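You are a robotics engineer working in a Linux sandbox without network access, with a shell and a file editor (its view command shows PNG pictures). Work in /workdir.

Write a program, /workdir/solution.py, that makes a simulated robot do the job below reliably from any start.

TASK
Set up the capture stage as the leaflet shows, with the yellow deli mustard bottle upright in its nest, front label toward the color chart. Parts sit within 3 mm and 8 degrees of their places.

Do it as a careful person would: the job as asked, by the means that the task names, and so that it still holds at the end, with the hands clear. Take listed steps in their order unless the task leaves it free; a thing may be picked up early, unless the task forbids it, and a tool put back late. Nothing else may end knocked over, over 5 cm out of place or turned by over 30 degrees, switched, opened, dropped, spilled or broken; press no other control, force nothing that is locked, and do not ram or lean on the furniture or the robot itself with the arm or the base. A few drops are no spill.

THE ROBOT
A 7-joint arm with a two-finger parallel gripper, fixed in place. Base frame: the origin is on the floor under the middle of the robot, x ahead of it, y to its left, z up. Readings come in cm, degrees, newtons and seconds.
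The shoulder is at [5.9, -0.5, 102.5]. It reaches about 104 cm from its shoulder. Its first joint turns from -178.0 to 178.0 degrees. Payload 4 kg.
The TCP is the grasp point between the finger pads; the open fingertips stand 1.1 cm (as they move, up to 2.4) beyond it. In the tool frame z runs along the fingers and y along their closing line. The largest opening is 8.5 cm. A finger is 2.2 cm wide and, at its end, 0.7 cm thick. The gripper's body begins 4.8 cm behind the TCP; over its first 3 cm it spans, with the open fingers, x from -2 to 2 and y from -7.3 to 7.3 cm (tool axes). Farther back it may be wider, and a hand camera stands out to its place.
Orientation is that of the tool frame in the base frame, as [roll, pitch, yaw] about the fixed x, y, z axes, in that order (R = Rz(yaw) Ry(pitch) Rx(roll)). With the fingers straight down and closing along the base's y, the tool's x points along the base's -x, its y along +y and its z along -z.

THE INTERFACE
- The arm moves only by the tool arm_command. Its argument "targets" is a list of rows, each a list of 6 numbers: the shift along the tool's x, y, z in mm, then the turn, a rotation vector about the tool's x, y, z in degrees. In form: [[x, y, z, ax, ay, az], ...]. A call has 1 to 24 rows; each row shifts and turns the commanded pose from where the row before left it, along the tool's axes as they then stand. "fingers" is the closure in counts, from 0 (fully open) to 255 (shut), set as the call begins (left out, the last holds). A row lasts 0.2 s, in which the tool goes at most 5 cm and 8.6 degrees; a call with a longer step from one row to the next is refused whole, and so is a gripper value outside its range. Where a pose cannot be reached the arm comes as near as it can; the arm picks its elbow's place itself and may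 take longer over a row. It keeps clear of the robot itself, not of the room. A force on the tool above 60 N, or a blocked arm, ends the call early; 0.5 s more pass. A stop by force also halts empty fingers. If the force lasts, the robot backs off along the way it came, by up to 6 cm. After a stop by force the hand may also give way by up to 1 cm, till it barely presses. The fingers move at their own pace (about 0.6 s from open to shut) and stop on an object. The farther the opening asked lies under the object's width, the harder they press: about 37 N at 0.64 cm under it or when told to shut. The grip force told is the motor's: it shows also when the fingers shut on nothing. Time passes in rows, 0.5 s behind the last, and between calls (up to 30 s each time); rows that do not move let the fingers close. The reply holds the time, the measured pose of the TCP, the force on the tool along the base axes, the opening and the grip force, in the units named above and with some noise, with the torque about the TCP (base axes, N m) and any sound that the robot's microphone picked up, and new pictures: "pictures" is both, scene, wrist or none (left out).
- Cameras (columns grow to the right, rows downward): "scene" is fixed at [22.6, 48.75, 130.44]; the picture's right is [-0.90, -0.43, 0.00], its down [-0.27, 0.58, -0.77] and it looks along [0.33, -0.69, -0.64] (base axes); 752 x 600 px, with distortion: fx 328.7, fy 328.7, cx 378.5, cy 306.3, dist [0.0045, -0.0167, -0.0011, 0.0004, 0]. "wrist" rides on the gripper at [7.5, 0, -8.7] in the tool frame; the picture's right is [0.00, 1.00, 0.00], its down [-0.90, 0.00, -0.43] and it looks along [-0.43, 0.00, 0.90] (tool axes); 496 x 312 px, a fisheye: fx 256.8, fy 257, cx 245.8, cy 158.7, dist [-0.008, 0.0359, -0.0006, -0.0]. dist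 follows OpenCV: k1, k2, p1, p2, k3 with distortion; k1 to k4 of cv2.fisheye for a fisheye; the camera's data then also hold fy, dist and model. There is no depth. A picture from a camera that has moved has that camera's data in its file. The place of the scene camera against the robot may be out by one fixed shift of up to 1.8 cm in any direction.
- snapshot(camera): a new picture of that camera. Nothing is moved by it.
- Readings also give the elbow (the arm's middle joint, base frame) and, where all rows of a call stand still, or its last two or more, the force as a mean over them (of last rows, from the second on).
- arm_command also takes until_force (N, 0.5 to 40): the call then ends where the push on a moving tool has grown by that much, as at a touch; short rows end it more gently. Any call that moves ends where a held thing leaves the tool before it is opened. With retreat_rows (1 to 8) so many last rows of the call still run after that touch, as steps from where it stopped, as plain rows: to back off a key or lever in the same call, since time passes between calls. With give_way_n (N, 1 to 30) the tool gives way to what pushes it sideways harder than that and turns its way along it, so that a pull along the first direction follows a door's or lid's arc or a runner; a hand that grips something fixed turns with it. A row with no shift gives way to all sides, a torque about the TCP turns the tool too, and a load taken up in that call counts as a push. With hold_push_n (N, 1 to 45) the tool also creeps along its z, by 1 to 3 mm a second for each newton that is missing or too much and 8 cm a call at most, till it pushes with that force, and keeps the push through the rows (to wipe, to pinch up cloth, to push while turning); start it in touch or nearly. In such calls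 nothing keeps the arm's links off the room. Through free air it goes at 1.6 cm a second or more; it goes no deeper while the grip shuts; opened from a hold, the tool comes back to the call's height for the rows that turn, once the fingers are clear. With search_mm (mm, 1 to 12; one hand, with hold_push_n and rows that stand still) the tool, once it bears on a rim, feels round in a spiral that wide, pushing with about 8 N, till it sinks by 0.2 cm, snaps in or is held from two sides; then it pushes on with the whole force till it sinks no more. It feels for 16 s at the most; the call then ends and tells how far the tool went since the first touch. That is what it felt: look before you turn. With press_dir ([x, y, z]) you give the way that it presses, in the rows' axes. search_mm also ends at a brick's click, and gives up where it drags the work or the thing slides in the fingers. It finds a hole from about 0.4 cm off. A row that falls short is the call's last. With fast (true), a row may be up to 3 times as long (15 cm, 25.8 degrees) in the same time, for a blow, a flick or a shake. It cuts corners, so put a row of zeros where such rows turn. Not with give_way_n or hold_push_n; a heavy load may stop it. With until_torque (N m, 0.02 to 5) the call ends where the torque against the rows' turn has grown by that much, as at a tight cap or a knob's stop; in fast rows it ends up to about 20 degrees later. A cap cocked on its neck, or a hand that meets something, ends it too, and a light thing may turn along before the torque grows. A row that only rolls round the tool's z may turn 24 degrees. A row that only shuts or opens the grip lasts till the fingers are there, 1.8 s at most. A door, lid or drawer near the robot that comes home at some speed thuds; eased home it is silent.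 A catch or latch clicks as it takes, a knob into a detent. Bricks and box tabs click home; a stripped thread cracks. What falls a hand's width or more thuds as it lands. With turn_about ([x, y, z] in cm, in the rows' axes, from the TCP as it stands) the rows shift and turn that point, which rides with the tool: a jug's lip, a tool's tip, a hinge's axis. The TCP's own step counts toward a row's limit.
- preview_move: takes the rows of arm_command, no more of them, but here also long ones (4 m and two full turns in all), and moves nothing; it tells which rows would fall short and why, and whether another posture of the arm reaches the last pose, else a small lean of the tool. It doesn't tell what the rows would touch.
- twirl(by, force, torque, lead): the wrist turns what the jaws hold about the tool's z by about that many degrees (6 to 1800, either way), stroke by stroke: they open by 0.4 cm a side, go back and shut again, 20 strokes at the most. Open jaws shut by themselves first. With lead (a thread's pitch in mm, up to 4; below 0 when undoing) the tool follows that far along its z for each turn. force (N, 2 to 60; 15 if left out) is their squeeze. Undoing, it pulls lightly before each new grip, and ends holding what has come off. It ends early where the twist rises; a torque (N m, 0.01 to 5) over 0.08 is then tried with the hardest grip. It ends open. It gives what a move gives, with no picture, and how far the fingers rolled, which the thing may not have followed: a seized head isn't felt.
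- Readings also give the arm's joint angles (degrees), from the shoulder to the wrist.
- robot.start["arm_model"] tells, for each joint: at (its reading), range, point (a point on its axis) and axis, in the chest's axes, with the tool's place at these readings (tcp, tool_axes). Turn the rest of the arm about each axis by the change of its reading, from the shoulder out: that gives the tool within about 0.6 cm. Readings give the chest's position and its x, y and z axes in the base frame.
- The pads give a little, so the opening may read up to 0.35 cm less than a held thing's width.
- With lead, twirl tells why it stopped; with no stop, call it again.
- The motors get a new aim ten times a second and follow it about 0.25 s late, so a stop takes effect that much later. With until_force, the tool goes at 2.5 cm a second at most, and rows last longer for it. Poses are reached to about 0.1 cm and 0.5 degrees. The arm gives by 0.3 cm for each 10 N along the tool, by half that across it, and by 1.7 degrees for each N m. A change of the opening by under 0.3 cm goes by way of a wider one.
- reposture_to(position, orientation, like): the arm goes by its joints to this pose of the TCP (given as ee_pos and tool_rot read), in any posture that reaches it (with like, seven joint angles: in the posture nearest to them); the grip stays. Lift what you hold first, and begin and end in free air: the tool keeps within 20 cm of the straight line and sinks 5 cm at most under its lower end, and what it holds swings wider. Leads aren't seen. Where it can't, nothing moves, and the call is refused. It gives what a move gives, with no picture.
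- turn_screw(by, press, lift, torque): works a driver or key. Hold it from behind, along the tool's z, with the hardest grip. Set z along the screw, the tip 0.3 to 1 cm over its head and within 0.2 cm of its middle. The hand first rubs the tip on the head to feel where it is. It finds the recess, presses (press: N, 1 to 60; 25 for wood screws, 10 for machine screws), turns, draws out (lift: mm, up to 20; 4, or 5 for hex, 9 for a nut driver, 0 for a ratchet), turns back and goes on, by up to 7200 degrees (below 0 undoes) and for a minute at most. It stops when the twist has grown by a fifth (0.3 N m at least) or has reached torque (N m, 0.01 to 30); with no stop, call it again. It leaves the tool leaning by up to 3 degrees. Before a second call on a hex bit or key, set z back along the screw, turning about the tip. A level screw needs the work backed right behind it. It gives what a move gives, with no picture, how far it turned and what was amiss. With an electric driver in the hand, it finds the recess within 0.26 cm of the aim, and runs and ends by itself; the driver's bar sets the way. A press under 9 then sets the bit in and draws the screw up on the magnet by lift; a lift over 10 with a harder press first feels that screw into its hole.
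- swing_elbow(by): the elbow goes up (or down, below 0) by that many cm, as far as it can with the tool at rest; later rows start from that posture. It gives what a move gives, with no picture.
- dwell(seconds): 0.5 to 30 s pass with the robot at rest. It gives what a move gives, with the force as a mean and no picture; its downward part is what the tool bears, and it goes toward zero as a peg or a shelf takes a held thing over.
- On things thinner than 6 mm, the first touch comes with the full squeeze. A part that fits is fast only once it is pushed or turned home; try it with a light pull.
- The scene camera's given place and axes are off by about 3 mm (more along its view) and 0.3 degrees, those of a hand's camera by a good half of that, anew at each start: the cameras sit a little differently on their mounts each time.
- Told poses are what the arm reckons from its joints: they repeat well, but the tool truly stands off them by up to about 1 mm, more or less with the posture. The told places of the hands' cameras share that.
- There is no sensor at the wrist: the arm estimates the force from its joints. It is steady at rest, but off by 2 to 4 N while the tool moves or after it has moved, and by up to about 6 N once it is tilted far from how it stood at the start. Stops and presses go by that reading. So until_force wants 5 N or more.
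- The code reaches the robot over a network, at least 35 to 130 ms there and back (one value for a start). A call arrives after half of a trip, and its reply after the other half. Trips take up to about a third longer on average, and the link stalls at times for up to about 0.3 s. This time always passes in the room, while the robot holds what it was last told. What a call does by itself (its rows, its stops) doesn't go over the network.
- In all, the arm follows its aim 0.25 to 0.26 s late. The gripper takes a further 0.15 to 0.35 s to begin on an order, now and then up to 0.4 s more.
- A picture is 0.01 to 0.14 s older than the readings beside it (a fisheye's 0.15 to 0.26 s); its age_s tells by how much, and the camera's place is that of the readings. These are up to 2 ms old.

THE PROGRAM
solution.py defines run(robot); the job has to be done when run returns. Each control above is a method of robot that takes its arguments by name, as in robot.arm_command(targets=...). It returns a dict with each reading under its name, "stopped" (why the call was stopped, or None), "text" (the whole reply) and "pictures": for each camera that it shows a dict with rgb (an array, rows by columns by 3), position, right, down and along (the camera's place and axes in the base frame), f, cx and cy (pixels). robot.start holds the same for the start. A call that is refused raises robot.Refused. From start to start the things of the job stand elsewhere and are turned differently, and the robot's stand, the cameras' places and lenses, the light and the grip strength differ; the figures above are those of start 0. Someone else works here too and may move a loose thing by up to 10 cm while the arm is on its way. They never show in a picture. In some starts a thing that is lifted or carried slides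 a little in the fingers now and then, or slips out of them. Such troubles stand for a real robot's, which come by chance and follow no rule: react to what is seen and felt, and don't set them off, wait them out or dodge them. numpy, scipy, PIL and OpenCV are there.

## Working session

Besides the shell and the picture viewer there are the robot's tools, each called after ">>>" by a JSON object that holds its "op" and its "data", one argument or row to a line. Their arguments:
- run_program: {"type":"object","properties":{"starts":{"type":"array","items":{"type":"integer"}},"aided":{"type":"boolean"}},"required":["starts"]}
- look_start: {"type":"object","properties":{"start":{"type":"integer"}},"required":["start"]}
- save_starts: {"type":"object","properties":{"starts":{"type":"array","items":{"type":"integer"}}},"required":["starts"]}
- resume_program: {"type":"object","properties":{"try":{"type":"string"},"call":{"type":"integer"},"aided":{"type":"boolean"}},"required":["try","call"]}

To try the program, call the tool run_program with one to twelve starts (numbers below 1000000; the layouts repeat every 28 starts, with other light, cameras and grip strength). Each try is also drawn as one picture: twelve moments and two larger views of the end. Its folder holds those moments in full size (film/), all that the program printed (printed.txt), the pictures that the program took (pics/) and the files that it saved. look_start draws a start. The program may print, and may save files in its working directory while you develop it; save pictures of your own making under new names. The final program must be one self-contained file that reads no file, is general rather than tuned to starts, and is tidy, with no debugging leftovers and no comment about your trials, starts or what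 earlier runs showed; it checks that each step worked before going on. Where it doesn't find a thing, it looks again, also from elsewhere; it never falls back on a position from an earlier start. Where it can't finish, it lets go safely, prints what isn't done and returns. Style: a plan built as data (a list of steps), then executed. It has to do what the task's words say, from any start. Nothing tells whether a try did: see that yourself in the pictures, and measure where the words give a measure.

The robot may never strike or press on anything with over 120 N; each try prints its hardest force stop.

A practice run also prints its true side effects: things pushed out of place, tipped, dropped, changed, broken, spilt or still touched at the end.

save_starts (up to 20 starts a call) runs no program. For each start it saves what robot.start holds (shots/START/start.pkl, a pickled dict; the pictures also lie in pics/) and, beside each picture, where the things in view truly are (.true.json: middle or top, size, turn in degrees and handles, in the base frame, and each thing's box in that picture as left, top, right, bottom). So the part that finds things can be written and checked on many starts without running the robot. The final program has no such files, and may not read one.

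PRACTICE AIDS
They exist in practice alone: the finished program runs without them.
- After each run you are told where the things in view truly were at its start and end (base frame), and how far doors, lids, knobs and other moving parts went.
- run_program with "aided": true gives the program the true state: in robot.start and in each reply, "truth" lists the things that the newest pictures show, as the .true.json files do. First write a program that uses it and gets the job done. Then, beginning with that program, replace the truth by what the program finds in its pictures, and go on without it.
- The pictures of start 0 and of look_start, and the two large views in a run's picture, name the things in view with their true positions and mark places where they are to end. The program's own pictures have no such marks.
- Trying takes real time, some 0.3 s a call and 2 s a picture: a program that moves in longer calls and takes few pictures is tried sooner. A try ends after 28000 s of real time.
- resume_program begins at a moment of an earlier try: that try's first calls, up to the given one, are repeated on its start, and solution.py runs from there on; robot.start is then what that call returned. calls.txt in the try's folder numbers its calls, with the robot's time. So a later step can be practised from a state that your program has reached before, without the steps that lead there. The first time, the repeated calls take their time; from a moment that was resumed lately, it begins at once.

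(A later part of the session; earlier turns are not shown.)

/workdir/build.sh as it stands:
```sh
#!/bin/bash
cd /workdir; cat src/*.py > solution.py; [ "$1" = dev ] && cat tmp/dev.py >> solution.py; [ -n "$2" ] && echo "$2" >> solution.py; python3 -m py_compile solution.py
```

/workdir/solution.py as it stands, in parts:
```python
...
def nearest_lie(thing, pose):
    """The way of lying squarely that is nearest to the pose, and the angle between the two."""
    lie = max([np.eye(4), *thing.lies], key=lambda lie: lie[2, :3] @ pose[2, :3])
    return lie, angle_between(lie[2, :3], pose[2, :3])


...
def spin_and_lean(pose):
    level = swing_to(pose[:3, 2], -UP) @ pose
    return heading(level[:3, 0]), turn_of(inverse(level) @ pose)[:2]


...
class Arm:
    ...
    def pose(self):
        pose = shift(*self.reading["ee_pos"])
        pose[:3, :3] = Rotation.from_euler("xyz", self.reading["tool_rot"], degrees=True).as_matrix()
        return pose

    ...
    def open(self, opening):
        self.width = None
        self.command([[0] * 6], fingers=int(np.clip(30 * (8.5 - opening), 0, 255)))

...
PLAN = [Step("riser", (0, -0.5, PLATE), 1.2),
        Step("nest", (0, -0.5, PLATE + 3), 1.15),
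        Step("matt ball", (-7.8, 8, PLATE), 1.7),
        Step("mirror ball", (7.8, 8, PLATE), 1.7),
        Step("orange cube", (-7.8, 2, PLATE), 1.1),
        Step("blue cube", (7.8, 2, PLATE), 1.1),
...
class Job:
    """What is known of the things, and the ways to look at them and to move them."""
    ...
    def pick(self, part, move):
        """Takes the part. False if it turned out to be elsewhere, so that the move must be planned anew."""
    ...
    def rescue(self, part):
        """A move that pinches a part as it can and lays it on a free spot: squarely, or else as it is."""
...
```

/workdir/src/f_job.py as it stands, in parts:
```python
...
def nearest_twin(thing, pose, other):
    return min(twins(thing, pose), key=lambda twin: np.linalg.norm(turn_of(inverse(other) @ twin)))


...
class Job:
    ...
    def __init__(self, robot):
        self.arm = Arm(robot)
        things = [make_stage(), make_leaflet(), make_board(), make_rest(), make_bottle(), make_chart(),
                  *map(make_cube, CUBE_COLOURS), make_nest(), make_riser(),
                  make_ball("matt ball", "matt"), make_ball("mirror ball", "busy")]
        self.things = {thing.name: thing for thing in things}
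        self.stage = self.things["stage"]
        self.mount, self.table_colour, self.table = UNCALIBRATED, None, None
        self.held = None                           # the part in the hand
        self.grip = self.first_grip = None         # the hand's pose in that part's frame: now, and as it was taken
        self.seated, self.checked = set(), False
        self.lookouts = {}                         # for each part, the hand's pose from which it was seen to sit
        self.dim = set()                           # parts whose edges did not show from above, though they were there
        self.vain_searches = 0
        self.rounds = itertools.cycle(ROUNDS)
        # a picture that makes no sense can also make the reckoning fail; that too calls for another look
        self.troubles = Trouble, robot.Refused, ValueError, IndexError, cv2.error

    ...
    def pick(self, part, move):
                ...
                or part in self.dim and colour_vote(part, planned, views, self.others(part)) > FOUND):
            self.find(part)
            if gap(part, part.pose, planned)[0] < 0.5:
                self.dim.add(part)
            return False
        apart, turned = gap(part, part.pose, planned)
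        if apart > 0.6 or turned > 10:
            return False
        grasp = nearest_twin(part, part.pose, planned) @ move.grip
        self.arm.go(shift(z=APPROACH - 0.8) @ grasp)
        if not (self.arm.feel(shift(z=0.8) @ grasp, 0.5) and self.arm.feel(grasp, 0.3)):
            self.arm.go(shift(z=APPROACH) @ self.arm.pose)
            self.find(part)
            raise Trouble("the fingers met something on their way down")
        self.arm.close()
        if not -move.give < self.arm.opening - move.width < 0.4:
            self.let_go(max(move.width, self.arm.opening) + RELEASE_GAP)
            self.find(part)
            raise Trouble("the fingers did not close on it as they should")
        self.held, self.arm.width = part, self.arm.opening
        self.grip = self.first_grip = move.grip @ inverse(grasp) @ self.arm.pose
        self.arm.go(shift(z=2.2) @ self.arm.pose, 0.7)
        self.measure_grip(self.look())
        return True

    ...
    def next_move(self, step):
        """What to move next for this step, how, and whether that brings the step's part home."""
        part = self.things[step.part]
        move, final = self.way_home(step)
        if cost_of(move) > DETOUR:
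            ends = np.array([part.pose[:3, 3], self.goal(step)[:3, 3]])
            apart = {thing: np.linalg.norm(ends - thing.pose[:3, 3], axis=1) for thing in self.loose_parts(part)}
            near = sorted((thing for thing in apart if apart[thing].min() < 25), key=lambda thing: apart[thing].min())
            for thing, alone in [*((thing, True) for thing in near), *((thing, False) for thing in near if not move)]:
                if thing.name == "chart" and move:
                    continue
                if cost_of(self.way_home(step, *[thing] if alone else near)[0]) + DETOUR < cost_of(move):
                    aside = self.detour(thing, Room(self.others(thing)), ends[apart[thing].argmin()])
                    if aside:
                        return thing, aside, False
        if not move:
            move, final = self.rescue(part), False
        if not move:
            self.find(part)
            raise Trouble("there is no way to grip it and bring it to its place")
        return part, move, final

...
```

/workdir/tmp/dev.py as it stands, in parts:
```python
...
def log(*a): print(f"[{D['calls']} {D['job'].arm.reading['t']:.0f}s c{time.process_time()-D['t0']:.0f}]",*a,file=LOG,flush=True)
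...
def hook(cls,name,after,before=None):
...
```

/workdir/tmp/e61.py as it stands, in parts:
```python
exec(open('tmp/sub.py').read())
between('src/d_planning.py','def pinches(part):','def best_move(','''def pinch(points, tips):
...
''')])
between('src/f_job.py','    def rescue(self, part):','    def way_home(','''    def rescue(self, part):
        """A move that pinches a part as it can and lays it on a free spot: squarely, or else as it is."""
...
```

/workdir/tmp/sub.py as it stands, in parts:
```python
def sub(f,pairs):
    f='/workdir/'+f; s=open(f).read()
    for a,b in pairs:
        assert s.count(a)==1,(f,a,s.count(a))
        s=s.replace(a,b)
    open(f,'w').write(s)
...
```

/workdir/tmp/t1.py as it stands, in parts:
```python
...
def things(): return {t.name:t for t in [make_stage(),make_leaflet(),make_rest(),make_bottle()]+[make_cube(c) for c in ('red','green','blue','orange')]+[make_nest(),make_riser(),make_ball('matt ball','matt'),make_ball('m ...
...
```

```bash
cd /workdir && sed -n 1,60p runs/036_start176/log.txt | cut -c1-200; cat tmp/judge2.py
```

```text
[130 317s c1] straighten [5.7, -1.7, -17.4, 110.6, 8.0, 44.0, -17.3]
[130 317s c1] >> find nest
[130 317s c1] >> inspect nest
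[132 320s c2] look 1 [55.1   5.65 93.43] J [  0  31 -10  86   6  63 -31] op 8.53
[134 326s c2] look 2 [50.77 12.55 91.61] J [  9  34 -34  98  48  67  55] op 8.53
[137 336s c3] look 3 [48.72  0.84 91.56] J [ -5  17  10 121 -43  35 -91] op 8.53
[137 336s c3] confirm nest True [54.54  6.47 74.71] like 0.79 lead 0.00 
[137 336s c3] confirm chart True [66.46  0.06 74.9 ] like 0.72 lead 0.76 
[137 336s c6] MOVE nest True cost 15.5 w 5.2 roll 19 spin -1->-2 lean [19.09 -9.47]->[ -0. -10.] [54.54  6.47 74.71] -> [55.49 17.98 78.39]
[141 347s c6] look 4 [54.73  5.67 82.17] J [-15  48 -18  85  -7  59   5] op 6.8
[141 347s c6] confirm nest True [54.54  6.41 74.68] like 0.70 lead 0.00 
[143 350s c6]   feel True [ 0.01 -0.03 -0.07] [-0.01 -0.05  0.05] F [-2.3, 2.2, 0.6]
[144 351s c6]   feel True [-0.02 -0.02  0.07] [-0.01 -0.15  0.05] F [-3.4, 2.1, 0.5]
[146 354s c6]   closed 5.19 40.6
[148 356s c6] look 5 [54.74  5.62 79.41] J [-15  50 -18  86  -5  55   4] op 5.19
[148 356s c9]   grip True votes 0.80/346 in tool [-0.08  0.08  1.12] 
[148 356s c9]   way 8 top 84.8 swing -1 strain 0.0 roll 16->-18
[152 364s c9] look 6 [55.82 18.1  84.77] J [ 13  48  -9  73   4  69 -23] op 5.19
[152 364s c9]   grip True votes 0.82/353 in tool [-0.08  0.08  1.12] 
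[152 364s c9]   stage [55.43 18.46 73.99] -1.66
[154 367s c9] look 7 [55.66 18.02 83.15] J [ 13  48  -9  74   4  66 -23] op 5.19
[154 367s c9]   grip True votes 0.81/350 in tool [-0.08  0.08  1.12] 
[154 367s c10]   stage [55.44 18.47 73.98] -1.67
[156 369s c10]   feel True [ 0.05 -0.    0.04] [ 0.25  0.17 -0.28] F [-1.3, -0.2, -1.5]
[157 371s c10]   feel True [0.01 0.01 0.16] [-0.05 -0.12  0.07] F [-1.6, -1.1, 2.9]
[161 376s c10] look 8 [55.66 18.04 85.83] J [ 14  47  -9  73   4  70 -23] op 6.03
[161 376s c10] SITS nest True [0.08 0.43] like 0.73 
[161 376s c11] MOVE matt ball True cost 0.0 w 3.8 roll 82 spin 60->118 lean [0. 0.]->[ 0. -0.] [ 63.31 -23.41  74.  ] -> [47.88 26.69 75.38]
[166 386s c11] look 9 [ 63.33 -23.39  87.42] J [-32  53 -23  59  19  71  72] op 5.45
[166 386s c11] confirm matt ball True [ 63.34 -23.43  74.  ] like 0.87 lead 0.00 
[168 389s c11]   feel True [ 0.03  0.01 -0.01] [-0.3   0.29 -0.2 ] F [-1.6, -0.1, -0.5]
[169 390s c11]   feel True [-0.07 -0.07 -0.01] [ 0.17 -0.1  -0.2 ] F [-0.6, 0.6, -0.7]
[171 392s c11]   closed 3.77 40.9
[173 394s c11] look 10 [ 63.29 -23.48  84.56] J [-32  54 -22  61  19  68  71] op 3.77
[173 394s c11]   grip True votes 0.97/100 in tool [-0.02  0.09  3.56] 
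[173 394s c12]   way 29 top 92.6 swing 58 strain 0.0 roll 82->85
[177 403s c12] look 11 [47.81 26.68 88.05] J [ 10  40 -38  90  28  59  62] op 3.77
[177 403s c12]   grip True votes 0.85/101 in tool [-0.02  0.09  3.56] 
[177 403s c12]   stage [55.5  18.46 73.98] -1.62
[179 405s c12] look 12 [47.8  26.61 86.58] J [ 10  42 -37  91  29  57  62] op 3.77
[179 405s c14]   grip True votes 0.83/110 in tool [0.01 0.13 3.24] 
[179 405s c15]   stage [55.53 18.47 73.98] -1.57
[181 410s c15] look 13 [47.81 26.61 86.22] J [ 11  41 -36  92  29  56  58] op 3.77
[181 410s c17]   grip True votes 0.81/107 in tool [0.01 0.13 3.24] 
[181 410s c17]   stage [55.54 18.45 73.98] -1.60
[183 414s c17]   feel True [ 0.01  0.06 -0.03] [ 0.15  0.27 -0.14] F [-2.9, 0.4, -1.4]
[184 417s c17]   feel True [0.03 0.02 0.17] [-0.18 -0.21 -0.14] F [-0.9, 0.7, 3.0]
[188 421s c17] look 14 [47.88 26.6  88.42] J [ 10  39 -37  90  27  58  59] op 4.61
[188 421s c17] SITS matt ball True [0.03 0.  ] like 0.79 
[188 421s c18] MOVE mirror ball False cost 6.3 w 3.8 roll 3 spin -1->60 lean [ 0.   10.13]->[-0.   18.99] [68.81 -4.23 75.97] -> [ 51.56 -16.23  74.96]
[194 432s c18] look 15 [76.7  -4.31 81.42] J [-6 60 -6 52  6 58  0] op 5.4
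[194 432s c18] confirm mirror ball True [68.77 -4.31 75.86] like 0.69 lead 0.00 
[196 435s c18]   feel True [-0.02 -0.08 -0.05] [-0.2   0.25 -0.06] F [-0.8, -0.6, 0.6]
[197 436s c18]   feel True [ 0.01  0.06 -0.01] [ 0.3  -0.04 -0.07] F [-1.0, -0.8, -1.5]
[199 439s c18]   closed 3.77 40.6
[201 441s c19] look 16 [76.68 -4.19 78.62] J [-7 61 -8 55  8 53  0] op 3.77
[201 441s c21]   grip True votes 0.74/91 in tool [-3.15  0.04  0.08] 
[201 441s c21] >> set_down 
[201 441s c21]   way 28 top 84.0 swing 60 strain 1.2 roll 5->108
[205 452s c21] look 17 [55.4  -9.54 78.61] J [-44  49 -34  98  10  35  73] op 3.77
# lines: start, then x y yaw of stage riser nest bottle red green blue orange, x y of matt mirror, x y yaw of chart ('- - -' when not listed)
import sys,numpy as np
G=[('riser',0,-.5,90),('nest',0,-.5,180),('bottle',0,-.5,360),('red',-7.8,-7.8,90),('green',7.8,-7.8,90),('blue',7.8,2,90),('orange',-7.8,2,90),('matt',-7.8,8,0),('mirror',7.8,8,0),('chart',0,-7.8,360)]
for l in sys.stdin:
    n,*v=l.split(); v=[np.nan if x=='-' else float(x) for x in v]; c,y=np.array(v[:2]),v[2]; v=v[3:]; a=np.radians(y); Rm=np.array([[np.cos(a),np.sin(a)],[-np.sin(a),np.cos(a)]]); E=[]
    for k,gx,gy,per in G:
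        p,v=v[:3 if per else 2],v[3 if per else 2:]; E.append((np.linalg.norm(Rm@(p[:2]-c)-[gx,gy]),abs((p[2]-y+per/2)%per-per/2) if per else 0))
    E=np.array(E); print(n,f'{np.nanmax(E[:,0])*10:.1f} mm ({G[np.nanargmax(E[:,0])][0]}) {np.nanmax(E[:,1]):.0f} deg; unlisted:',[g[0] for g,e in zip(G,E) if np.isnan(e[0])])
```

```bash
cd /workdir && cat >> tmp/dev.py <<'EOF'
def force_rescue(parts,last,pick=lambda part,ways: ways):
    left=set(parts); nm=Job.next_move; pn=pinches
    globals()['pinches']=lambda part: pick(part,pn(part))
    def next_move(self,step):
        if step.part in left:
            t=self.things[step.part]; m=self.rescue(t); log('RESCUE',t.name,m and (m.cost,m.width,spin_and_lean(t.pose@m.grip),nearest_lie(t,m.goal)[1]))
            if m: return t,m,False
        return nm(self,step)
    Job.next_move=next_move
    hook(Arm,'close',lambda s,r: left.discard(D.get('part')))
    hook(Job,'attempt',None,lambda s,step: D.update(part=step.part))
    del PLAN[[s.part for s in PLAN].index(last)+1:]
EOF
./build.sh dev "RESUME=('035_start176',99,'nest'); force_rescue(['nest'],'nest')"; tail -3 solution.py
```

```text
    hook(Job,'attempt',None,lambda s,step: D.update(part=step.part))
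    del PLAN[[s.part for s in PLAN].index(last)+1:]
RESUME=('035_start176',99,'nest'); force_rescue(['nest'],'nest')
```

>>> {"op": "resume_program", "data": {
  "try": "035_start176",
  "call": 127
}}

```text
start 176: the program ran to its end; ended at 448 s after 71 calls; force stops 0; side effects: none; picture: runs/037_start176/film.png
truly, at the start (base frame, cm): capture stage middle [55.4, 18.5, 75.6], turned -2.0 degrees; riser block middle [54.6, -17.8, 76.0], turned -92.0 degrees; bottle nest middle [53.2, -1.4, 75.5], turned 17.0 degrees; deli mustard bottle middle [64.2, 41.9, 83.7], turned -64.0 degrees; red marker cube middle [51.5, 39.7, 75.5], turned 40.0 degrees; green marker cube middle [47.6, 34.0, 75.5], turned -108.0 degrees; blue marker cube middle [51.5, 64.4, 75.5], turned -155.0 degrees; orange marker cube middle [52.3, 47.9, 75.5], turned 20.0 degrees; matt reference ball middle [63.2, -23.4, 78.9], turned -149.0 degrees; mirror reference ball middle [73.7, -4.2, 75.9], turned 91.0 degrees; color chart middle [66.4, 0.1, 77.4], turned -89.0 degrees
truly, at the end (base frame, cm): capture stage middle [55.4, 18.5, 75.6], turned -2.0 degrees; riser block middle [55.4, 18.0, 77.4], turned -92.0 degrees; bottle nest middle [55.4, 18.0, 79.9], turned -2.0 degrees; deli mustard bottle middle [64.2, 41.9, 83.7], turned -64.0 degrees; red marker cube middle [51.5, 39.7, 75.5], turned 40.0 degrees; green marker cube middle [47.6, 34.0, 75.5], turned -108.0 degrees; blue marker cube middle [51.5, 64.4, 75.5], turned -155.0 degrees; orange marker cube middle [52.3, 47.9, 75.5], turned 20.0 degrees; matt reference ball middle [63.2, -23.4, 78.9], turned -149.0 degrees; mirror reference ball middle [73.7, -4.2, 75.9], turned 91.0 degrees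; color chart middle [66.4, 0.1, 77.4], turned -89.0 degrees; capture stage leaflet middle [89.1, 25.1, 87.3], turned -97.0 degrees; small marker board middle [64.2, 41.9, 74.2], turned -89.0 degrees; plywood parts rest middle [66.5, -5.9, 75.0], turned -89.0 degrees
nest: it slipped out of the grip
The stage is set up.
```

```bash
cd /workdir && sed -n 6,70p runs/037_start176/log.txt | cut -c1-200 | sed 's/np.float64//g'
```

```text
[137 336s c3] look 3 [48.59  0.82 91.49] J [ -7  17   8 121 -43  34 -91] op 8.53
[137 336s c3] confirm nest True [54.56  6.46 74.67] like 0.78 lead 0.00 
[137 336s c3] confirm chart True [66.43  0.07 74.9 ] like 0.74 lead 0.77 
[137 336s c5] RESCUE nest ((8.281103602189994), (5.67163631024377), ((2.5338474409944e-15), array([22., -0.])), (0.00011459665254114654))
[141 347s c5] look 4 [57.44  5.33 82.6 ] J [-21  47 -24  89  -6  49   9] op 7.32
[141 347s c5] confirm nest True [54.52  6.37 74.66] like 0.69 lead 0.00 
[143 350s c6]   feel True [ 0.03  0.06 -0.03] [-0.1  -0.22 -0.27] F [-3.4, 2.0, -0.5]
[144 351s c6]   feel True [-0.03 -0.05  0.09] [0.11 0.18 0.23] F [-3.7, 2.2, 0.6]
[146 354s c6]   closed 5.64 40.5
[148 356s c6] look 5 [57.42  5.27 79.82] J [-20  49 -23  90  -6  45   9] op 5.64
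[148 356s c6]   grip True votes 0.86/250 in tool [-3.01  0.02  1.67] 
[148 356s c6] >> set_down 
[148 356s c6]   way 22 top 81.5 swing -27 strain 0.0 roll 26->16
[150 360s c6] EXC in command Trouble('it slipped out of the grip') t: 360.4 | ee_pos: [52.49, -15.52, 78.71] | tool_rot: [-175.6, 1.1, -27.7] | wrist_force: [-1.0, -0.1, -0.7] | torque: [-0.16, -0.21,
[150 360s c6] >> lower_and_release 
[152 362s c6]   closed 0.41 36.7
[153 363s c6] STOP stopped in row 3: the force on the tool changed by as much as was asked; the commanded pose now lies on the row's line, as far along as the tool got [ 52.54 -15.42  78.69] [-2.3, -0
[153 363s c6]   feel False [ 0.02 -0.01  1.69] [-0.05 -0.09  0.  ] F [-2.3, -0.3, -1.0]
[156 367s c6] >> find nest
[156 367s c6] >> inspect nest
[160 372s c6] look 6 [ 50.5  -14.1   92.85] J [-20  28  -4  93   2  60  -4] op 8.53
[162 379s c7] look 7 [ 42.68 -16.6   91.13] J [-25  16  19 123 -47  39 -80] op 8.53
[165 388s c8] look 8 [48.65 -6.29 91.  ] J [-10  28 -27 107  45  58  58] op 8.53
[165 388s c8] confirm nest True [ 53.35 -11.06  74.  ] like 0.81 lead 0.00 
[165 388s c8] confirm chart True [66.48  0.14 74.9 ] like 0.77 lead 1.09 
[165 388s c9] MOVE nest True cost 1.7 w 5.2 roll -50 spin -63->-2 lean [ 0. -0.]->[-0. -0.] [ 53.35 -11.06  74.  ] -> [55.49 17.98 78.39]
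[169 398s c9] look 9 [ 53.41 -10.98  81.32] J [-10  40   5  97  -5  44 -45] op 6.85
[169 398s c9] confirm nest True [ 53.29 -11.06  74.  ] like 0.68 lead 0.00 
[171 401s c9]   feel True [-0.   -0.05 -0.02] [0.04 0.36 0.09] F [-1.2, -0.5, -0.7]
[172 402s c9]   feel True [ 0.04  0.04 -0.02] [-0.27  0.09  0.09] F [-1.1, 0.3, -0.6]
[174 404s c9]   closed 5.19 40.6
[176 407s c9] look 10 [ 53.27 -11.07  78.51] J [-10  42   5  98  -6  40 -44] op 5.19
[176 407s c9]   grip True votes 0.85/332 in tool [-0.01  0.04  0.69] 
[176 407s c9]   way 16 top 84.4 swing 61 strain 0.0 roll -49->-21
[179 413s c9] look 11 [55.49 18.01 84.28] J [ 14  42 -10  86   8  54 -28] op 5.19
[179 413s c9]   grip True votes 0.90/332 in tool [0.03 0.08 0.92] 
[179 413s c9]   stage [55.44 18.47 73.98] -1.63
[181 415s c9] look 12 [55.41 18.01 82.98] J [ 14  44 -10  85   8  54 -27] op 5.19
[181 415s c10]   grip True votes 0.89/328 in tool [-0.    0.09  0.91] 
[181 415s c10]   stage [55.42 18.46 73.98] -1.66
[183 417s c10]   feel True [-0.01  0.06 -0.02] [0.22 0.44 0.43] F [-1.1, -0.2, -1.2]
[184 420s c10]   feel True [ 0.01 -0.03  0.04] [-0.09  0.05 -0.06] F [-1.5, -0.1, -0.9]
[188 424s c10] look 13 [55.52 17.98 85.81] J [ 14  41 -10  83   7  58 -27] op 6.03
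[188 424s c10] SITS nest True [0.04 0.15] like 0.76 
[188 424s c10] >> check_all 
[192 431s c10] look 14 [ 57.81   4.86 101.94] J [ -9  35   0  68 -24  86 -68] op 8.53
[195 440s c11] look 15 [ 41.62  18.47 101.93] J [-17   6 -60 114  30  48 120] op 8.53
[197 446s c12] look 16 [ 57.95  20.59 105.66] J [ 12  37 -22  54  13  90  11] op 8.53
[197 446s c12]   stage [55.5  18.46 73.98] -1.62
[197 446s c12] SITS nest True [0.05 0.17] like 0.82 
[198 448s c12] END
```

```bash
cd /workdir && cat > tmp/e62.py <<'EOF'
exec(open('tmp/sub.py').read())
sub('src/f_job.py',[
('''        if not move:
            move, final = self.rescue(part), False
        if not move:
''','''        pinched = (not move or self.fumbles[part] % 3 == 2) and self.rescue(part)
        if pinched:
            return part, pinched, False
        if not move:
'''),
('''        self.vain_searches = 0
        self.rounds''','''        self.fumbles = collections.Counter()       # for each part, how often in a row the fingers failed to take hold
        self.vain_searches = 0
        self.rounds'''),
('''        grasp = nearest_twin(part, part.pose, planned) @ move.grip
''','''        grasp = nearest_twin(part, part.pose, planned) @ move.grip
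        self.fumbles[part] += 1
'''),
('''        self.held, self.arm.width = part, self.arm.opening
''','''        self.held, self.arm.width, self.fumbles[part] = part, self.arm.opening, 0
''')])
EOF
python3 tmp/e62.py && ./build.sh && awk 'length>120' solution.py | wc -l && python3 -c "import ast;ast.parse(open('solution.py').read())" && cp solution.py tmp/solution_038.py && rm -rf tmp/src_038 && cp -r src tmp/src_038 && diff tmp/solution_035.py solution.py | head -150
```

```text
0
209,210c209,214
<         centred = (turn(*tip) @ shift(*-self.middle) for tip in self.tips)
<         self.lies = [shift(z=-place(pose, self.corners)[:, 2].min()) @ pose for pose in centred]
---
>         self.lies = [self.rested(turn(*tip)) for tip in self.tips]
> 
>     def rested(self, pose):
>         """The pose in which the thing, turned as in this one, rests with its middle over the origin."""
>         centred = shift(*-place(pose, self.middle)) @ pose
>         return shift(z=-place(centred, self.corners)[:, 2].min()) @ centred
1152a1157
>     give: float = 0.55               # by how much the fingers may close beyond the width
1159c1164
< def blindness(part, hold, lens):
---
> def blindness(part, height, lens):
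1162c1167
<     off_axis = angle_between(lens[:3, 3] - hold.height * UP, UP)
---
>     off_axis = angle_between(lens[:3, 3] - height * UP, UP)
1187c1192
<                 cost = hold.cost + 1.5 * abs(side) + (5 * slant) ** 2 + blindness(part, hold, grip @ LENS)
---
>                 cost = hold.cost + 1.5 * abs(side) + (5 * slant) ** 2 + blindness(part, hold.height, grip @ LENS)
1193c1198,1230
< def best_move(part, start, goals, room, rise, limit=np.inf):
---
> def pinch(points, tips):
>     """The (cost, width, centre) of closing the pads on the points, in the pads' axes, that lie behind their tips."""
>     points = points[points[:, 2] < tips]
>     low, high = points[:, 1].min(), points[:, 1].max()
>     a, b = (points[abs(points[:, 1] - end) < 0.15, ::2] for end in (low, high))
>     width, bite = high - low, tips - max(a[:, 1].min(), b[:, 1].min())
>     skew = np.linalg.norm(np.max([a.min(axis=0) - b.max(axis=0), b.min(axis=0) - a.max(axis=0), (0, 0)], axis=0))
>     if not 0.3 < width < 6.8 or bite < 0.5 or skew > width / 2 or max(abs(a[:, 0]).min(), abs(b[:, 0]).min()) > 0.8:
>         return np.inf, width, 0
>     return (12 * skew + 1.5) / width + 2 / min(bite, 1.5) + 8 / np.sqrt(min(len(a), len(b))), width, (low + high) / 2
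> 
> 
> def pinches(part):
>     """Grips for a part that lies so that none of its holds serves: wherever the pads meet on it squarely enough."""
>     points = place(part.pose, np.vstack([part.corners, *(solid.surface(0.25)[0] for solid in part.solids)]))
>     found, itself = [], Room([part])
>     for spin, slant, lean in itertools.product(range(0, 360, 10), (0, -11, 11, -22, 22), (0, -25, 25)):
>         axes = hand_pose(place(part.pose, part.middle), spin, (slant, 0)) @ turn(y=lean)
>         local = place(inverse(axes), points)
>         for side in range(int(local[:, 0].min()), int(local[:, 0].max()) + 1):
>             strip = local[abs(local[:, 0] - side) < 1.1] - side * RIGHT
>             for tips in strip[:, 2].min() + np.array([0.8, 1.4, 2.2, 3.2]):
>                 cost, width, centre = pinch(strip, tips)
>                 if cost < np.inf:
>                     hand = axes @ shift(side, centre, tips - 1.1 - finger_drop(width))
>                     if itself.clearance(place(hand, hand_points(round(width + PICK_GAP, 1), 1.0)), 0.3) > 0.2:
>                         grip = inverse(part.pose) @ hand
>                         cost += np.hypot(side, centre) + blindness(part, part.middle[2], grip @ LENS)
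>                         found.append((cost, grip, width))
>     return sorted(found, key=lambda find: find[0])
> 
> 
> def best_move(part, start, goals, room, rise, limit=np.inf, ways=None):
1196c1233
<     for cost, grip, width in grips(part, *(tuple(pose[2, :3].round(2)) for pose in (start, goals[0]))):
---
>     for cost, grip, width in ways or grips(part, *(tuple(pose[2, :3].round(2)) for pose in (start, goals[0]))):
1388a1426
>         self.fumbles = collections.Counter()       # for each part, how often in a row the fingers failed to take hold
1714a1753
>         self.fumbles[part] += 1
1721c1760
<         if not -0.55 < self.arm.opening - move.width < 0.4:
---
>         if not -move.give < self.arm.opening - move.width < 0.4:
1725c1764
<         self.held, self.arm.width = part, self.arm.opening
---
>         self.held, self.arm.width, self.fumbles[part] = part, self.arm.opening, 0
1818a1858,1866
>     def rescue(self, part):
>         """A move that pinches a part as it can and lays it on a free spot: squarely, or else as it is."""
>         room, spots, ways = Room(self.others(part)), self.free_spots(part, self.stage.pose[:3, 3]), pinches(part)
>         for lie, spot in itertools.product((nearest_lie(part, part.pose)[0], part.rested(part.pose)), spots[:3]):
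>             move = best_move(part, part.pose, poses_at(spot, [lie]), room, APPROACH, ways=ways)
>             if move:
>                 return replace(move, give=move.give + move.width / 3)
>         return None
> 
1845a1894,1896
>         pinched = (not move or self.fumbles[part] % 3 == 2) and self.rescue(part)
>         if pinched:
>             return part, pinched, False
1871c1922
<                     + min(rolls(pose @ self.grip, self.arm.roll))[0], pose)
---
>                     + 2 * nearest_lie(part, pose)[1] + min(rolls(pose @ self.grip, self.arm.roll))[0], pose)
1873c1924
<                    for pose in poses_at(spot, [np.eye(4), *part.lies])]
---
>                    for pose in poses_at(spot, [np.eye(4), *part.lies, part.rested(part.pose)])]
```

>>> {"op": "run_program", "data": {
  "starts": [140,141,143,144,145,146,149,150]
}}

```text
start 140: the program ran to its end; ended at 480 s after 285 calls; force stops 0; side effects: none; picture: runs/038_start140/film.png
truly, at the start (base frame, cm): capture stage middle [60.0, 11.0, 75.6], turned -88.0 degrees; riser block middle [47.7, -22.8, 76.0], turned 38.0 degrees; bottle nest middle [47.5, -7.9, 75.5], turned -130.0 degrees; deli mustard bottle middle [67.5, 32.7, 83.7], turned -144.0 degrees; red marker cube middle [48.0, 33.0, 75.5], turned 170.0 degrees; green marker cube middle [49.8, 47.1, 75.5], turned 83.0 degrees; blue marker cube middle [48.2, 39.9, 75.5], turned -145.0 degrees; orange marker cube middle [52.1, 27.6, 75.5], turned 80.0 degrees; matt reference ball middle [80.9, -18.0, 78.9], turned 122.0 degrees; mirror reference ball middle [44.8, 14.2, 78.9], turned -104.0 degrees; color chart middle [63.7, -7.4, 77.4], turned -92.0 degrees; plywood parts rest middle [63.5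, -13.4, 75.0], turned -92.0 degrees
truly, at the end (base frame, cm): capture stage middle [60.0, 11.0, 75.6], turned -88.0 degrees; riser block middle [59.5, 11.0, 77.4], turned 92.0 degrees; bottle nest middle [59.6, 11.0, 79.9], turned -88.0 degrees; deli mustard bottle middle [59.6, 11.1, 89.3], turned -87.0 degrees; red marker cube middle [51.9, 18.5, 76.9], turned -178.0 degrees; green marker cube middle [52.6, 2.9, 76.9], turned 2.0 degrees; blue marker cube middle [62.4, 3.3, 76.9], turned -177.0 degrees; orange marker cube middle [61.7, 18.8, 76.9], turned 2.0 degrees; matt reference ball middle [67.7, 19.2, 80.3], turned 154.0 degrees; mirror reference ball middle [68.3, 3.5, 80.3], turned -117.0 degrees; color chart middle [52.2, 10.7, 77.9], turned -88.0 degrees; plywood parts rest middle [63.4, -13.4, 75.0], turned -92.0 degrees; capture stage leaflet middle [92.7, 8.4, 87.3], turned -87.0 degrees
The stage is set up.

start 141: the program ran to its end; ended at 560 s after 309 calls; force stops 0; side effects: none; picture: runs/038_start141/film.png
truly, at the start (base frame, cm): capture stage middle [62.6, 22.7, 75.6], turned -97.0 degrees; riser block middle [43.7, 13.0, 76.0], turned 146.0 degrees; bottle nest middle [52.6, -0.8, 75.5], turned -80.0 degrees; deli mustard bottle middle [65.3, 48.8, 83.7], turned -61.0 degrees; red marker cube middle [42.8, 36.2, 75.5], turned -175.0 degrees; green marker cube middle [44.4, 54.5, 75.5], turned -35.0 degrees; blue marker cube middle [42.6, 47.3, 75.5], turned -97.0 degrees; orange marker cube middle [49.3, 40.1, 75.5], turned 131.0 degrees; matt reference ball middle [48.1, -10.8, 78.9], turned -9.0 degrees; mirror reference ball middle [58.9, -16.8, 78.9], turned -34.0 degrees; color chart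 middle [63.9, -0.6, 77.4], turned -76.0 degrees; plywood parts rest middle [65.4, -6.5, 75.0], turned -76.0 degrees
truly, at the end (base frame, cm): capture stage middle [62.6, 22.7, 75.6], turned -97.0 degrees; riser block middle [62.1, 22.7, 77.4], turned 173.0 degrees; bottle nest middle [62.1, 22.7, 79.9], turned -98.0 degrees; deli mustard bottle middle [62.1, 22.6, 89.3], turned -98.0 degrees; red marker cube middle [55.9, 31.4, 76.9], turned 173.0 degrees; green marker cube middle [53.9, 15.9, 76.9], turned -97.0 degrees; blue marker cube middle [63.6, 14.7, 76.9], turned 172.0 degrees; orange marker cube middle [65.6, 30.1, 76.9], turned 83.0 degrees; matt reference ball middle [71.5, 29.4, 80.3], turned 29.0 degrees; mirror reference ball middle [69.5, 13.9, 80.3], turned -11.0 degrees; color chart middle [54.9, 23.7, 77.9], turned -97.0 degrees; plywood parts rest middle [65.4, -6.5, 75.0], turned -76.0 degrees; capture stage leaflet middle [92.7, 17.6, 87.3], turned -102.0 degrees
nest: the fingers did not close on it as they should
The stage is set up.

start 143: the program ran to its end; ended at 528 s after 289 calls; force stops 0; side effects: none; picture: runs/038_start143/film.png
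truly, at the start (base frame, cm): capture stage middle [57.1, 11.9, 75.6], turned -84.0 degrees; riser block middle [43.7, -10.4, 76.0], turned -4.0 degrees; bottle nest middle [51.4, -9.8, 75.5], turned -82.0 degrees; deli mustard bottle middle [65.5, 30.0, 83.7], turned 174.0 degrees; red marker cube middle [51.1, 53.5, 75.5], turned -59.0 degrees; green marker cube middle [54.5, 32.7, 75.5], turned 72.0 degrees; blue marker cube middle [46.3, 40.1, 75.5], turned 48.0 degrees; orange marker cube middle [75.3, 20.2, 75.5], turned -173.0 degrees; matt reference ball middle [77.7, 1.8, 78.9], turned -93.0 degrees; mirror reference ball middle [45.7, -27.5, 78.9], turned 40.0 degrees; color chart middle [63.0, -6.0, 77.4], turned -90.0 degrees
truly, at the end (base frame, cm): capture stage middle [57.1, 11.9, 75.6], turned -84.0 degrees; riser block middle [56.6, 11.8, 77.4], turned 7.0 degrees; bottle nest middle [56.6, 11.8, 79.9], turned -83.0 degrees; deli mustard bottle middle [56.6, 11.8, 89.3], turned -83.0 degrees; red marker cube middle [48.5, 18.8, 76.9], turned -174.0 degrees; green marker cube middle [50.3, 3.3, 76.9], turned 6.0 degrees; blue marker cube middle [59.9, 4.4, 76.9], turned 7.0 degrees; orange marker cube middle [58.2, 19.9, 76.9], turned -173.0 degrees; matt reference ball middle [64.2, 20.5, 80.3], turned -71.0 degrees; mirror reference ball middle [65.9, 5.0, 80.3], turned 77.0 degrees; color chart middle [49.3, 11.0, 77.9], turned -83.0 degrees; plywood parts rest middle [63.0, -12.0, 75.0], turned -90.0 degrees
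The stage is set up.

start 144: the program ran to its end; ended at 573 s after 315 calls; force stops 0; side effects: none; picture: runs/038_start144/film.png
truly, at the start (base frame, cm): capture stage middle [59.0, 13.0, 75.6], turned -90.0 degrees; riser block middle [72.9, -6.4, 76.0], turned 15.0 degrees; bottle nest middle [47.1, -7.7, 75.5], turned -65.0 degrees; deli mustard bottle middle [67.7, 32.4, 83.7], turned -66.0 degrees; red marker cube middle [42.8, 36.4, 75.5], turned 100.0 degrees; green marker cube middle [47.1, 28.4, 75.5], turned 153.0 degrees; blue marker cube middle [50.3, 36.3, 75.5], turned -107.0 degrees; orange marker cube middle [54.3, 57.2, 75.5], turned 92.0 degrees; matt reference ball middle [70.0, -27.5, 78.9], turned -99.0 degrees; mirror reference ball middle [62.0, -25.8, 78.9], turned -124.0 degrees; color chart middle [63.4, -4.3, 77.4], turned -86.0 degrees; plywood parts rest middle [63.8, -10.3, 75.0], turned -86.0 degrees
truly, at the end (base frame, cm): capture stage middle [59.0, 13.0, 75.6], turned -90.0 degrees; riser block middle [58.5, 12.9, 77.4], turned 0.0 degrees; bottle nest middle [58.5, 12.9, 79.9], turned -90.0 degrees; deli mustard bottle middle [58.4, 12.9, 89.3], turned -89.0 degrees; red marker cube middle [51.3, 20.7, 76.9], turned 89.0 degrees; green marker cube middle [51.2, 5.2, 76.9], turned 90.0 degrees; blue marker cube middle [61.0, 5.2, 76.9], turned -180.0 degrees; orange marker cube middle [61.0, 20.7, 76.9], turned 0.0 degrees; matt reference ball middle [67.0, 20.7, 80.3], turned -54.0 degrees; mirror reference ball middle [67.0, 5.2, 80.3], turned -94.0 degrees; color chart middle [51.2, 13.0, 77.9], turned -90.0 degrees; plywood parts rest middle [63.8, -10.3, 75.0], turned -86.0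 degrees; capture stage leaflet middle [92.8, 9.1, 87.3], turned -93.0 degrees
The stage is set up.

start 145: the program ran to its end; ended at 458 s after 283 calls; force stops 0; side effects: none; picture: runs/038_start145/film.png
truly, at the start (base frame, cm): capture stage middle [68.3, 16.5, 75.6], turned -93.0 degrees; riser block middle [50.7, -17.6, 76.0], turned 154.0 degrees; bottle nest middle [51.9, -3.5, 75.5], turned -47.0 degrees; deli mustard bottle middle [68.8, 34.3, 83.7], turned 40.0 degrees; red marker cube middle [51.7, 30.4, 75.5], turned 42.0 degrees; green marker cube middle [57.7, 60.4, 75.5], turned -167.0 degrees; blue marker cube middle [53.5, 22.7, 75.5], turned -45.0 degrees; orange marker cube middle [55.7, 44.5, 75.5], turned 19.0 degrees; matt reference ball middle [78.4, -4.3, 78.9], turned 70.0 degrees; mirror reference ball middle [48.5, 12.3, 78.9], turned 40.0 degrees; color chart middle [68.0, -1.0, 77.4], turned -90.0 degrees; plywood parts rest middle [68.0, -7.0, 75.0], turned -90.0 degrees
truly, at the end (base frame, cm): capture stage middle [68.3, 16.5, 75.6], turned -93.0 degrees; riser block middle [67.8, 16.5, 77.4], turned 176.0 degrees; bottle nest middle [67.8, 16.5, 79.9], turned -93.0 degrees; deli mustard bottle middle [67.8, 16.5, 89.3], turned -93.0 degrees; red marker cube middle [61.1, 24.8, 76.9], turned -4.0 degrees; green marker cube middle [60.1, 9.3, 76.9], turned 176.0 degrees; blue marker cube middle [69.8, 8.7, 76.9], turned -94.0 degrees; orange marker cube middle [70.8, 24.3, 76.9], turned -4.0 degrees; matt reference ball middle [76.8, 23.8, 80.3], turned 96.0 degrees; mirror reference ball middle [75.9, 8.3, 80.3], turned 21.0 degrees; color chart middle [60.5, 17.0, 77.9], turned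 -93.0 degrees; plywood parts rest middle [68.0, -7.0, 75.0], turned -90.0 degrees
The stage is set up.

start 146: the program ran to its end; ended at 491 s after 289 calls; force stops 0; side effects: none; picture: runs/038_start146/film.png
truly, at the start (base frame, cm): capture stage middle [63.6, 13.0, 75.6], turned -96.0 degrees; riser block middle [47.3, -22.6, 76.0], turned 43.0 degrees; bottle nest middle [46.9, 0.8, 75.5], turned -99.0 degrees; deli mustard bottle middle [70.8, 34.1, 83.7], turned -113.0 degrees; red marker cube middle [49.4, 27.3, 75.5], turned 84.0 degrees; green marker cube middle [52.4, 37.0, 75.5], turned 15.0 degrees; blue marker cube middle [49.2, 49.2, 75.5], turned 26.0 degrees; orange marker cube middle [43.9, 19.4, 75.5], turned -13.0 degrees; matt reference ball middle [72.6, -25.2, 78.9], turned 51.0 degrees; mirror reference ball middle [47.9, -10.8, 78.9], turned -162.0 degrees; color chart middle [62.5, -10.4, 77.4], turned -96.0 degrees; small marker board middle [69.6, 40.2, 74.2], turned -89.0 degrees
truly, at the end (base frame, cm): capture stage middle [63.6, 13.0, 75.6], turned -96.0 degrees; riser block middle [63.1, 13.0, 77.4], turned 84.0 degrees; bottle nest middle [63.1, 13.1, 79.9], turned -95.0 degrees; deli mustard bottle middle [63.2, 13.1, 89.3], turned -96.0 degrees; red marker cube middle [56.7, 21.5, 76.9], turned 83.0 degrees; green marker cube middle [55.1, 5.9, 76.9], turned -5.0 degrees; blue marker cube middle [64.8, 5.0, 76.9], turned -6.0 degrees; orange marker cube middle [66.3, 20.5, 76.9], turned -6.0 degrees; matt reference ball middle [72.3, 19.9, 80.3], turned 90.0 degrees; mirror reference ball middle [70.8, 4.4, 80.3], turned -138.0 degrees; color chart middle [55.9, 13.7, 77.9], turned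 -95.0 degrees; plywood parts rest middle [61.8, -16.4, 75.0], turned -96.0 degrees; capture stage leaflet middle [92.6, 15.6, 87.3], turned -82.0 degrees
The stage is set up.

start 149: the program ran to its end; ended at 497 s after 285 calls; force stops 0; side effects: none; picture: runs/038_start149/film.png
truly, at the start (base frame, cm): capture stage middle [53.1, 21.8, 75.6], turned -94.0 degrees; riser block middle [51.6, -19.1, 76.0], turned -149.0 degrees; bottle nest middle [45.3, 1.5, 75.5], turned -90.0 degrees; deli mustard bottle middle [55.7, 39.0, 83.7], turned 2.0 degrees; red marker cube middle [36.5, 12.5, 75.5], turned 102.0 degrees; green marker cube middle [41.0, 46.4, 75.5], turned 16.0 degrees; blue marker cube middle [56.9, 65.5, 75.5], turned 49.0 degrees; orange marker cube middle [41.0, 40.2, 75.5], turned -25.0 degrees; matt reference ball middle [38.5, -19.9, 78.9], turned -111.0 degrees; mirror reference ball middle [52.8, 0.1, 78.9], turned -54.0 degrees; color chart middle [66.3, 3.7, 77.4], turned -92.0 degrees; plywood parts rest middle [66.1, -2.3, 75.0], turned -92.0 degrees
truly, at the end (base frame, cm): capture stage middle [53.1, 21.8, 75.6], turned -94.0 degrees; riser block middle [52.6, 21.8, 77.4], turned -94.0 degrees; bottle nest middle [52.6, 21.8, 79.9], turned 86.0 degrees; deli mustard bottle middle [52.6, 21.8, 89.3], turned -95.0 degrees; red marker cube middle [45.9, 30.1, 76.9], turned 86.0 degrees; green marker cube middle [44.8, 14.6, 76.9], turned -4.0 degrees; blue marker cube middle [54.5, 13.9, 76.9], turned 86.0 degrees; orange marker cube middle [55.7, 29.4, 76.9], turned -94.0 degrees; matt reference ball middle [61.7, 29.0, 80.3], turned -56.0 degrees; mirror reference ball middle [60.5, 13.3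, 80.3], turned -44.0 degrees; color chart middle [45.3, 22.4, 77.9], turned -95.0 degrees; plywood parts rest middle [66.1, -2.3, 75.0], turned -92.0 degrees; capture stage leaflet middle [89.4, 25.8, 87.3], turned -83.0 degrees
The stage is set up.

start 150: the program ran to its end; ended at 518 s after 286 calls; force stops 0; side effects: none; picture: runs/038_start150/film.png
truly, at the start (base frame, cm): capture stage middle [62.6, 23.7, 75.6], turned -96.0 degrees; riser block middle [44.6, -3.0, 76.0], turned -15.0 degrees; bottle nest middle [52.6, -1.4, 75.5], turned -88.0 degrees; deli mustard bottle middle [62.6, 51.4, 83.7], turned 130.0 degrees; red marker cube middle [47.2, 42.2, 75.5], turned -147.0 degrees; green marker cube middle [46.4, 48.7, 75.5], turned 154.0 degrees; blue marker cube middle [43.9, 59.2, 75.5], turned 86.0 degrees; orange marker cube middle [47.5, 25.1, 75.5], turned -138.0 degrees; matt reference ball middle [75.3, -6.5, 78.9], turned -169.0 degrees; mirror reference ball middle [55.2, 8.1, 78.9], turned 21.0 degrees; color chart middle [67.9, 0.8, 77.4], turned -100.0 degrees; plywood parts rest middle [66.9, -5.1, 75.0], turned -100.0 degrees
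truly, at the end (base frame, cm): capture stage middle [62.6, 23.7, 75.6], turned -96.0 degrees; riser block middle [62.1, 23.8, 77.4], turned -5.0 degrees; bottle nest middle [62.1, 23.8, 79.9], turned -96.0 degrees; deli mustard bottle middle [62.1, 23.8, 89.3], turned -95.0 degrees; red marker cube middle [55.6, 32.3, 76.9], turned 174.0 degrees; green marker cube middle [54.2, 16.7, 76.9], turned 174.0 degrees; blue marker cube middle [63.9, 15.8, 76.9], turned 175.0 degrees; orange marker cube middle [65.4, 31.3, 76.9], turned -95.0 degrees; matt reference ball middle [71.3, 30.8, 80.3], turned -145.0 degrees; mirror reference ball middle [69.9, 15.2, 80.3], turned 30.0 degrees; color chart middle [54.9, 24.5, 77.9], turned -96.0 degrees; capture stage leaflet middle [87.2, 23.7, 87.3], turned -87.0 degrees; plywood parts rest middle [66.9, -5.1, 75.0], turned -100.0 degrees
The stage is set up.
```

```bash
cd /workdir && python3 tmp/judge2.py <<'EOF'
140 60.0 11.0 -88 59.5 11.0 92 59.6 11.0 -88 59.6 11.1 -87 51.9 18.5 -178 52.6 2.9 2 62.4 3.3 -177 61.7 18.8 2 67.7 19.2 68.3 3.5 52.2 10.7 -88
141 62.6 22.7 -97 62.1 22.7 173 62.1 22.7 -98 62.1 22.6 -98 55.9 31.4 173 53.9 15.9 -97 63.6 14.7 172 65.6 30.1 83 71.5 29.4 69.5 13.9 54.9 23.7 -97
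143 57.1 11.9 -84 56.6 11.8 7 56.6 11.8 -83 56.6 11.8 -83 48.5 18.8 -174 50.3 3.3 6 59.9 4.4 7 58.2 19.9 -173 64.2 20.5 65.9 5.0 49.3 11.0 -83
144 59.0 13.0 -90 58.5 12.9 0 58.5 12.9 -90 58.4 12.9 -89 51.3 20.7 89 51.2 5.2 90 61.0 5.2 -180 61.0 20.7 0 67.0 20.7 67.0 5.2 51.2 13.0 -90
145 68.3 16.5 -93 67.8 16.5 176 67.8 16.5 -93 67.8 16.5 -93 61.1 24.8 -4 60.1 9.3 176 69.8 8.7 -94 70.8 24.3 -4 76.8 23.8 75.9 8.3 60.5 17.0 -93
146 63.6 13.0 -96 63.1 13.0 84 63.1 13.1 -95 63.2 13.1 -96 56.7 21.5 83 55.1 5.9 -5 64.8 5.0 -6 66.3 20.5 -6 72.3 19.9 70.8 4.4 55.9 13.7 -95
149 53.1 21.8 -94 52.6 21.8 -94 52.6 21.8 86 52.6 21.8 -95 45.9 30.1 86 44.8 14.6 -4 54.5 13.9 86 55.7 29.4 -94 61.7 29.0 60.5 13.3 45.3 22.4 -95
150 62.6 23.7 -96 62.1 23.8 -5 62.1 23.8 -96 62.1 23.8 -95 55.6 32.3 174 54.2 16.7 174 63.9 15.8 175 65.4 31.3 -95 71.3 30.8 69.9 15.2 54.9 24.5 -96
EOF
ls runs/038_start141/pics | grep wrist.png | head -20 | tr '\n' ' '; cat tmp/sheet.py; python3 tmp/sheet.py 038_start141 40 90
```

```text
140 1.5 mm (bottle) 1 deg; unlisted: []
141 1.6 mm (bottle) 1 deg; unlisted: []
143 1.4 mm (green) 1 deg; unlisted: []
144 1.4 mm (bottle) 1 deg; unlisted: []
145 2.1 mm (red) 1 deg; unlisted: []
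146 1.7 mm (green) 1 deg; unlisted: []
149 1.7 mm (mirror) 1 deg; unlisted: []
150 1.9 mm (matt) 1 deg; unlisted: []
000_wrist.png 004_wrist.png 008_wrist.png 010_wrist.png 013_wrist.png 015_wrist.png 018_wrist.png 021_wrist.png 025_wrist.png 030_wrist.png 039_wrist.png 043_wrist.png 045_wrist.png 054_wrist.png 061_wrist.png 076_wrist.png 078_wrist.png 081_wrist.png 086_wrist.png 094_wrist.png import sys,glob
from PIL import Image,ImageDraw
num=lambda f:int(f.split('/')[-1].split('_')[0])
fs=sorted(glob.glob(f'runs/{sys.argv[1]}/pics/*_wrist.png'),key=num); a,b=int(sys.argv[2]),int(sys.argv[3]); fs=fs[a:b]
W,H=372,234; im=Image.new('RGB',(W*4,H*((len(fs)+3)//4)))
for k,f in enumerate(fs):
    p=Image.open(f).convert('RGB').resize((W,H)); ImageDraw.Draw(p).text((3,3),str(num(f)),fill=(255,255,0)); im.paste(p,((k%4)*W,(k//4)*H))
im.save('tmp/a.png')
```

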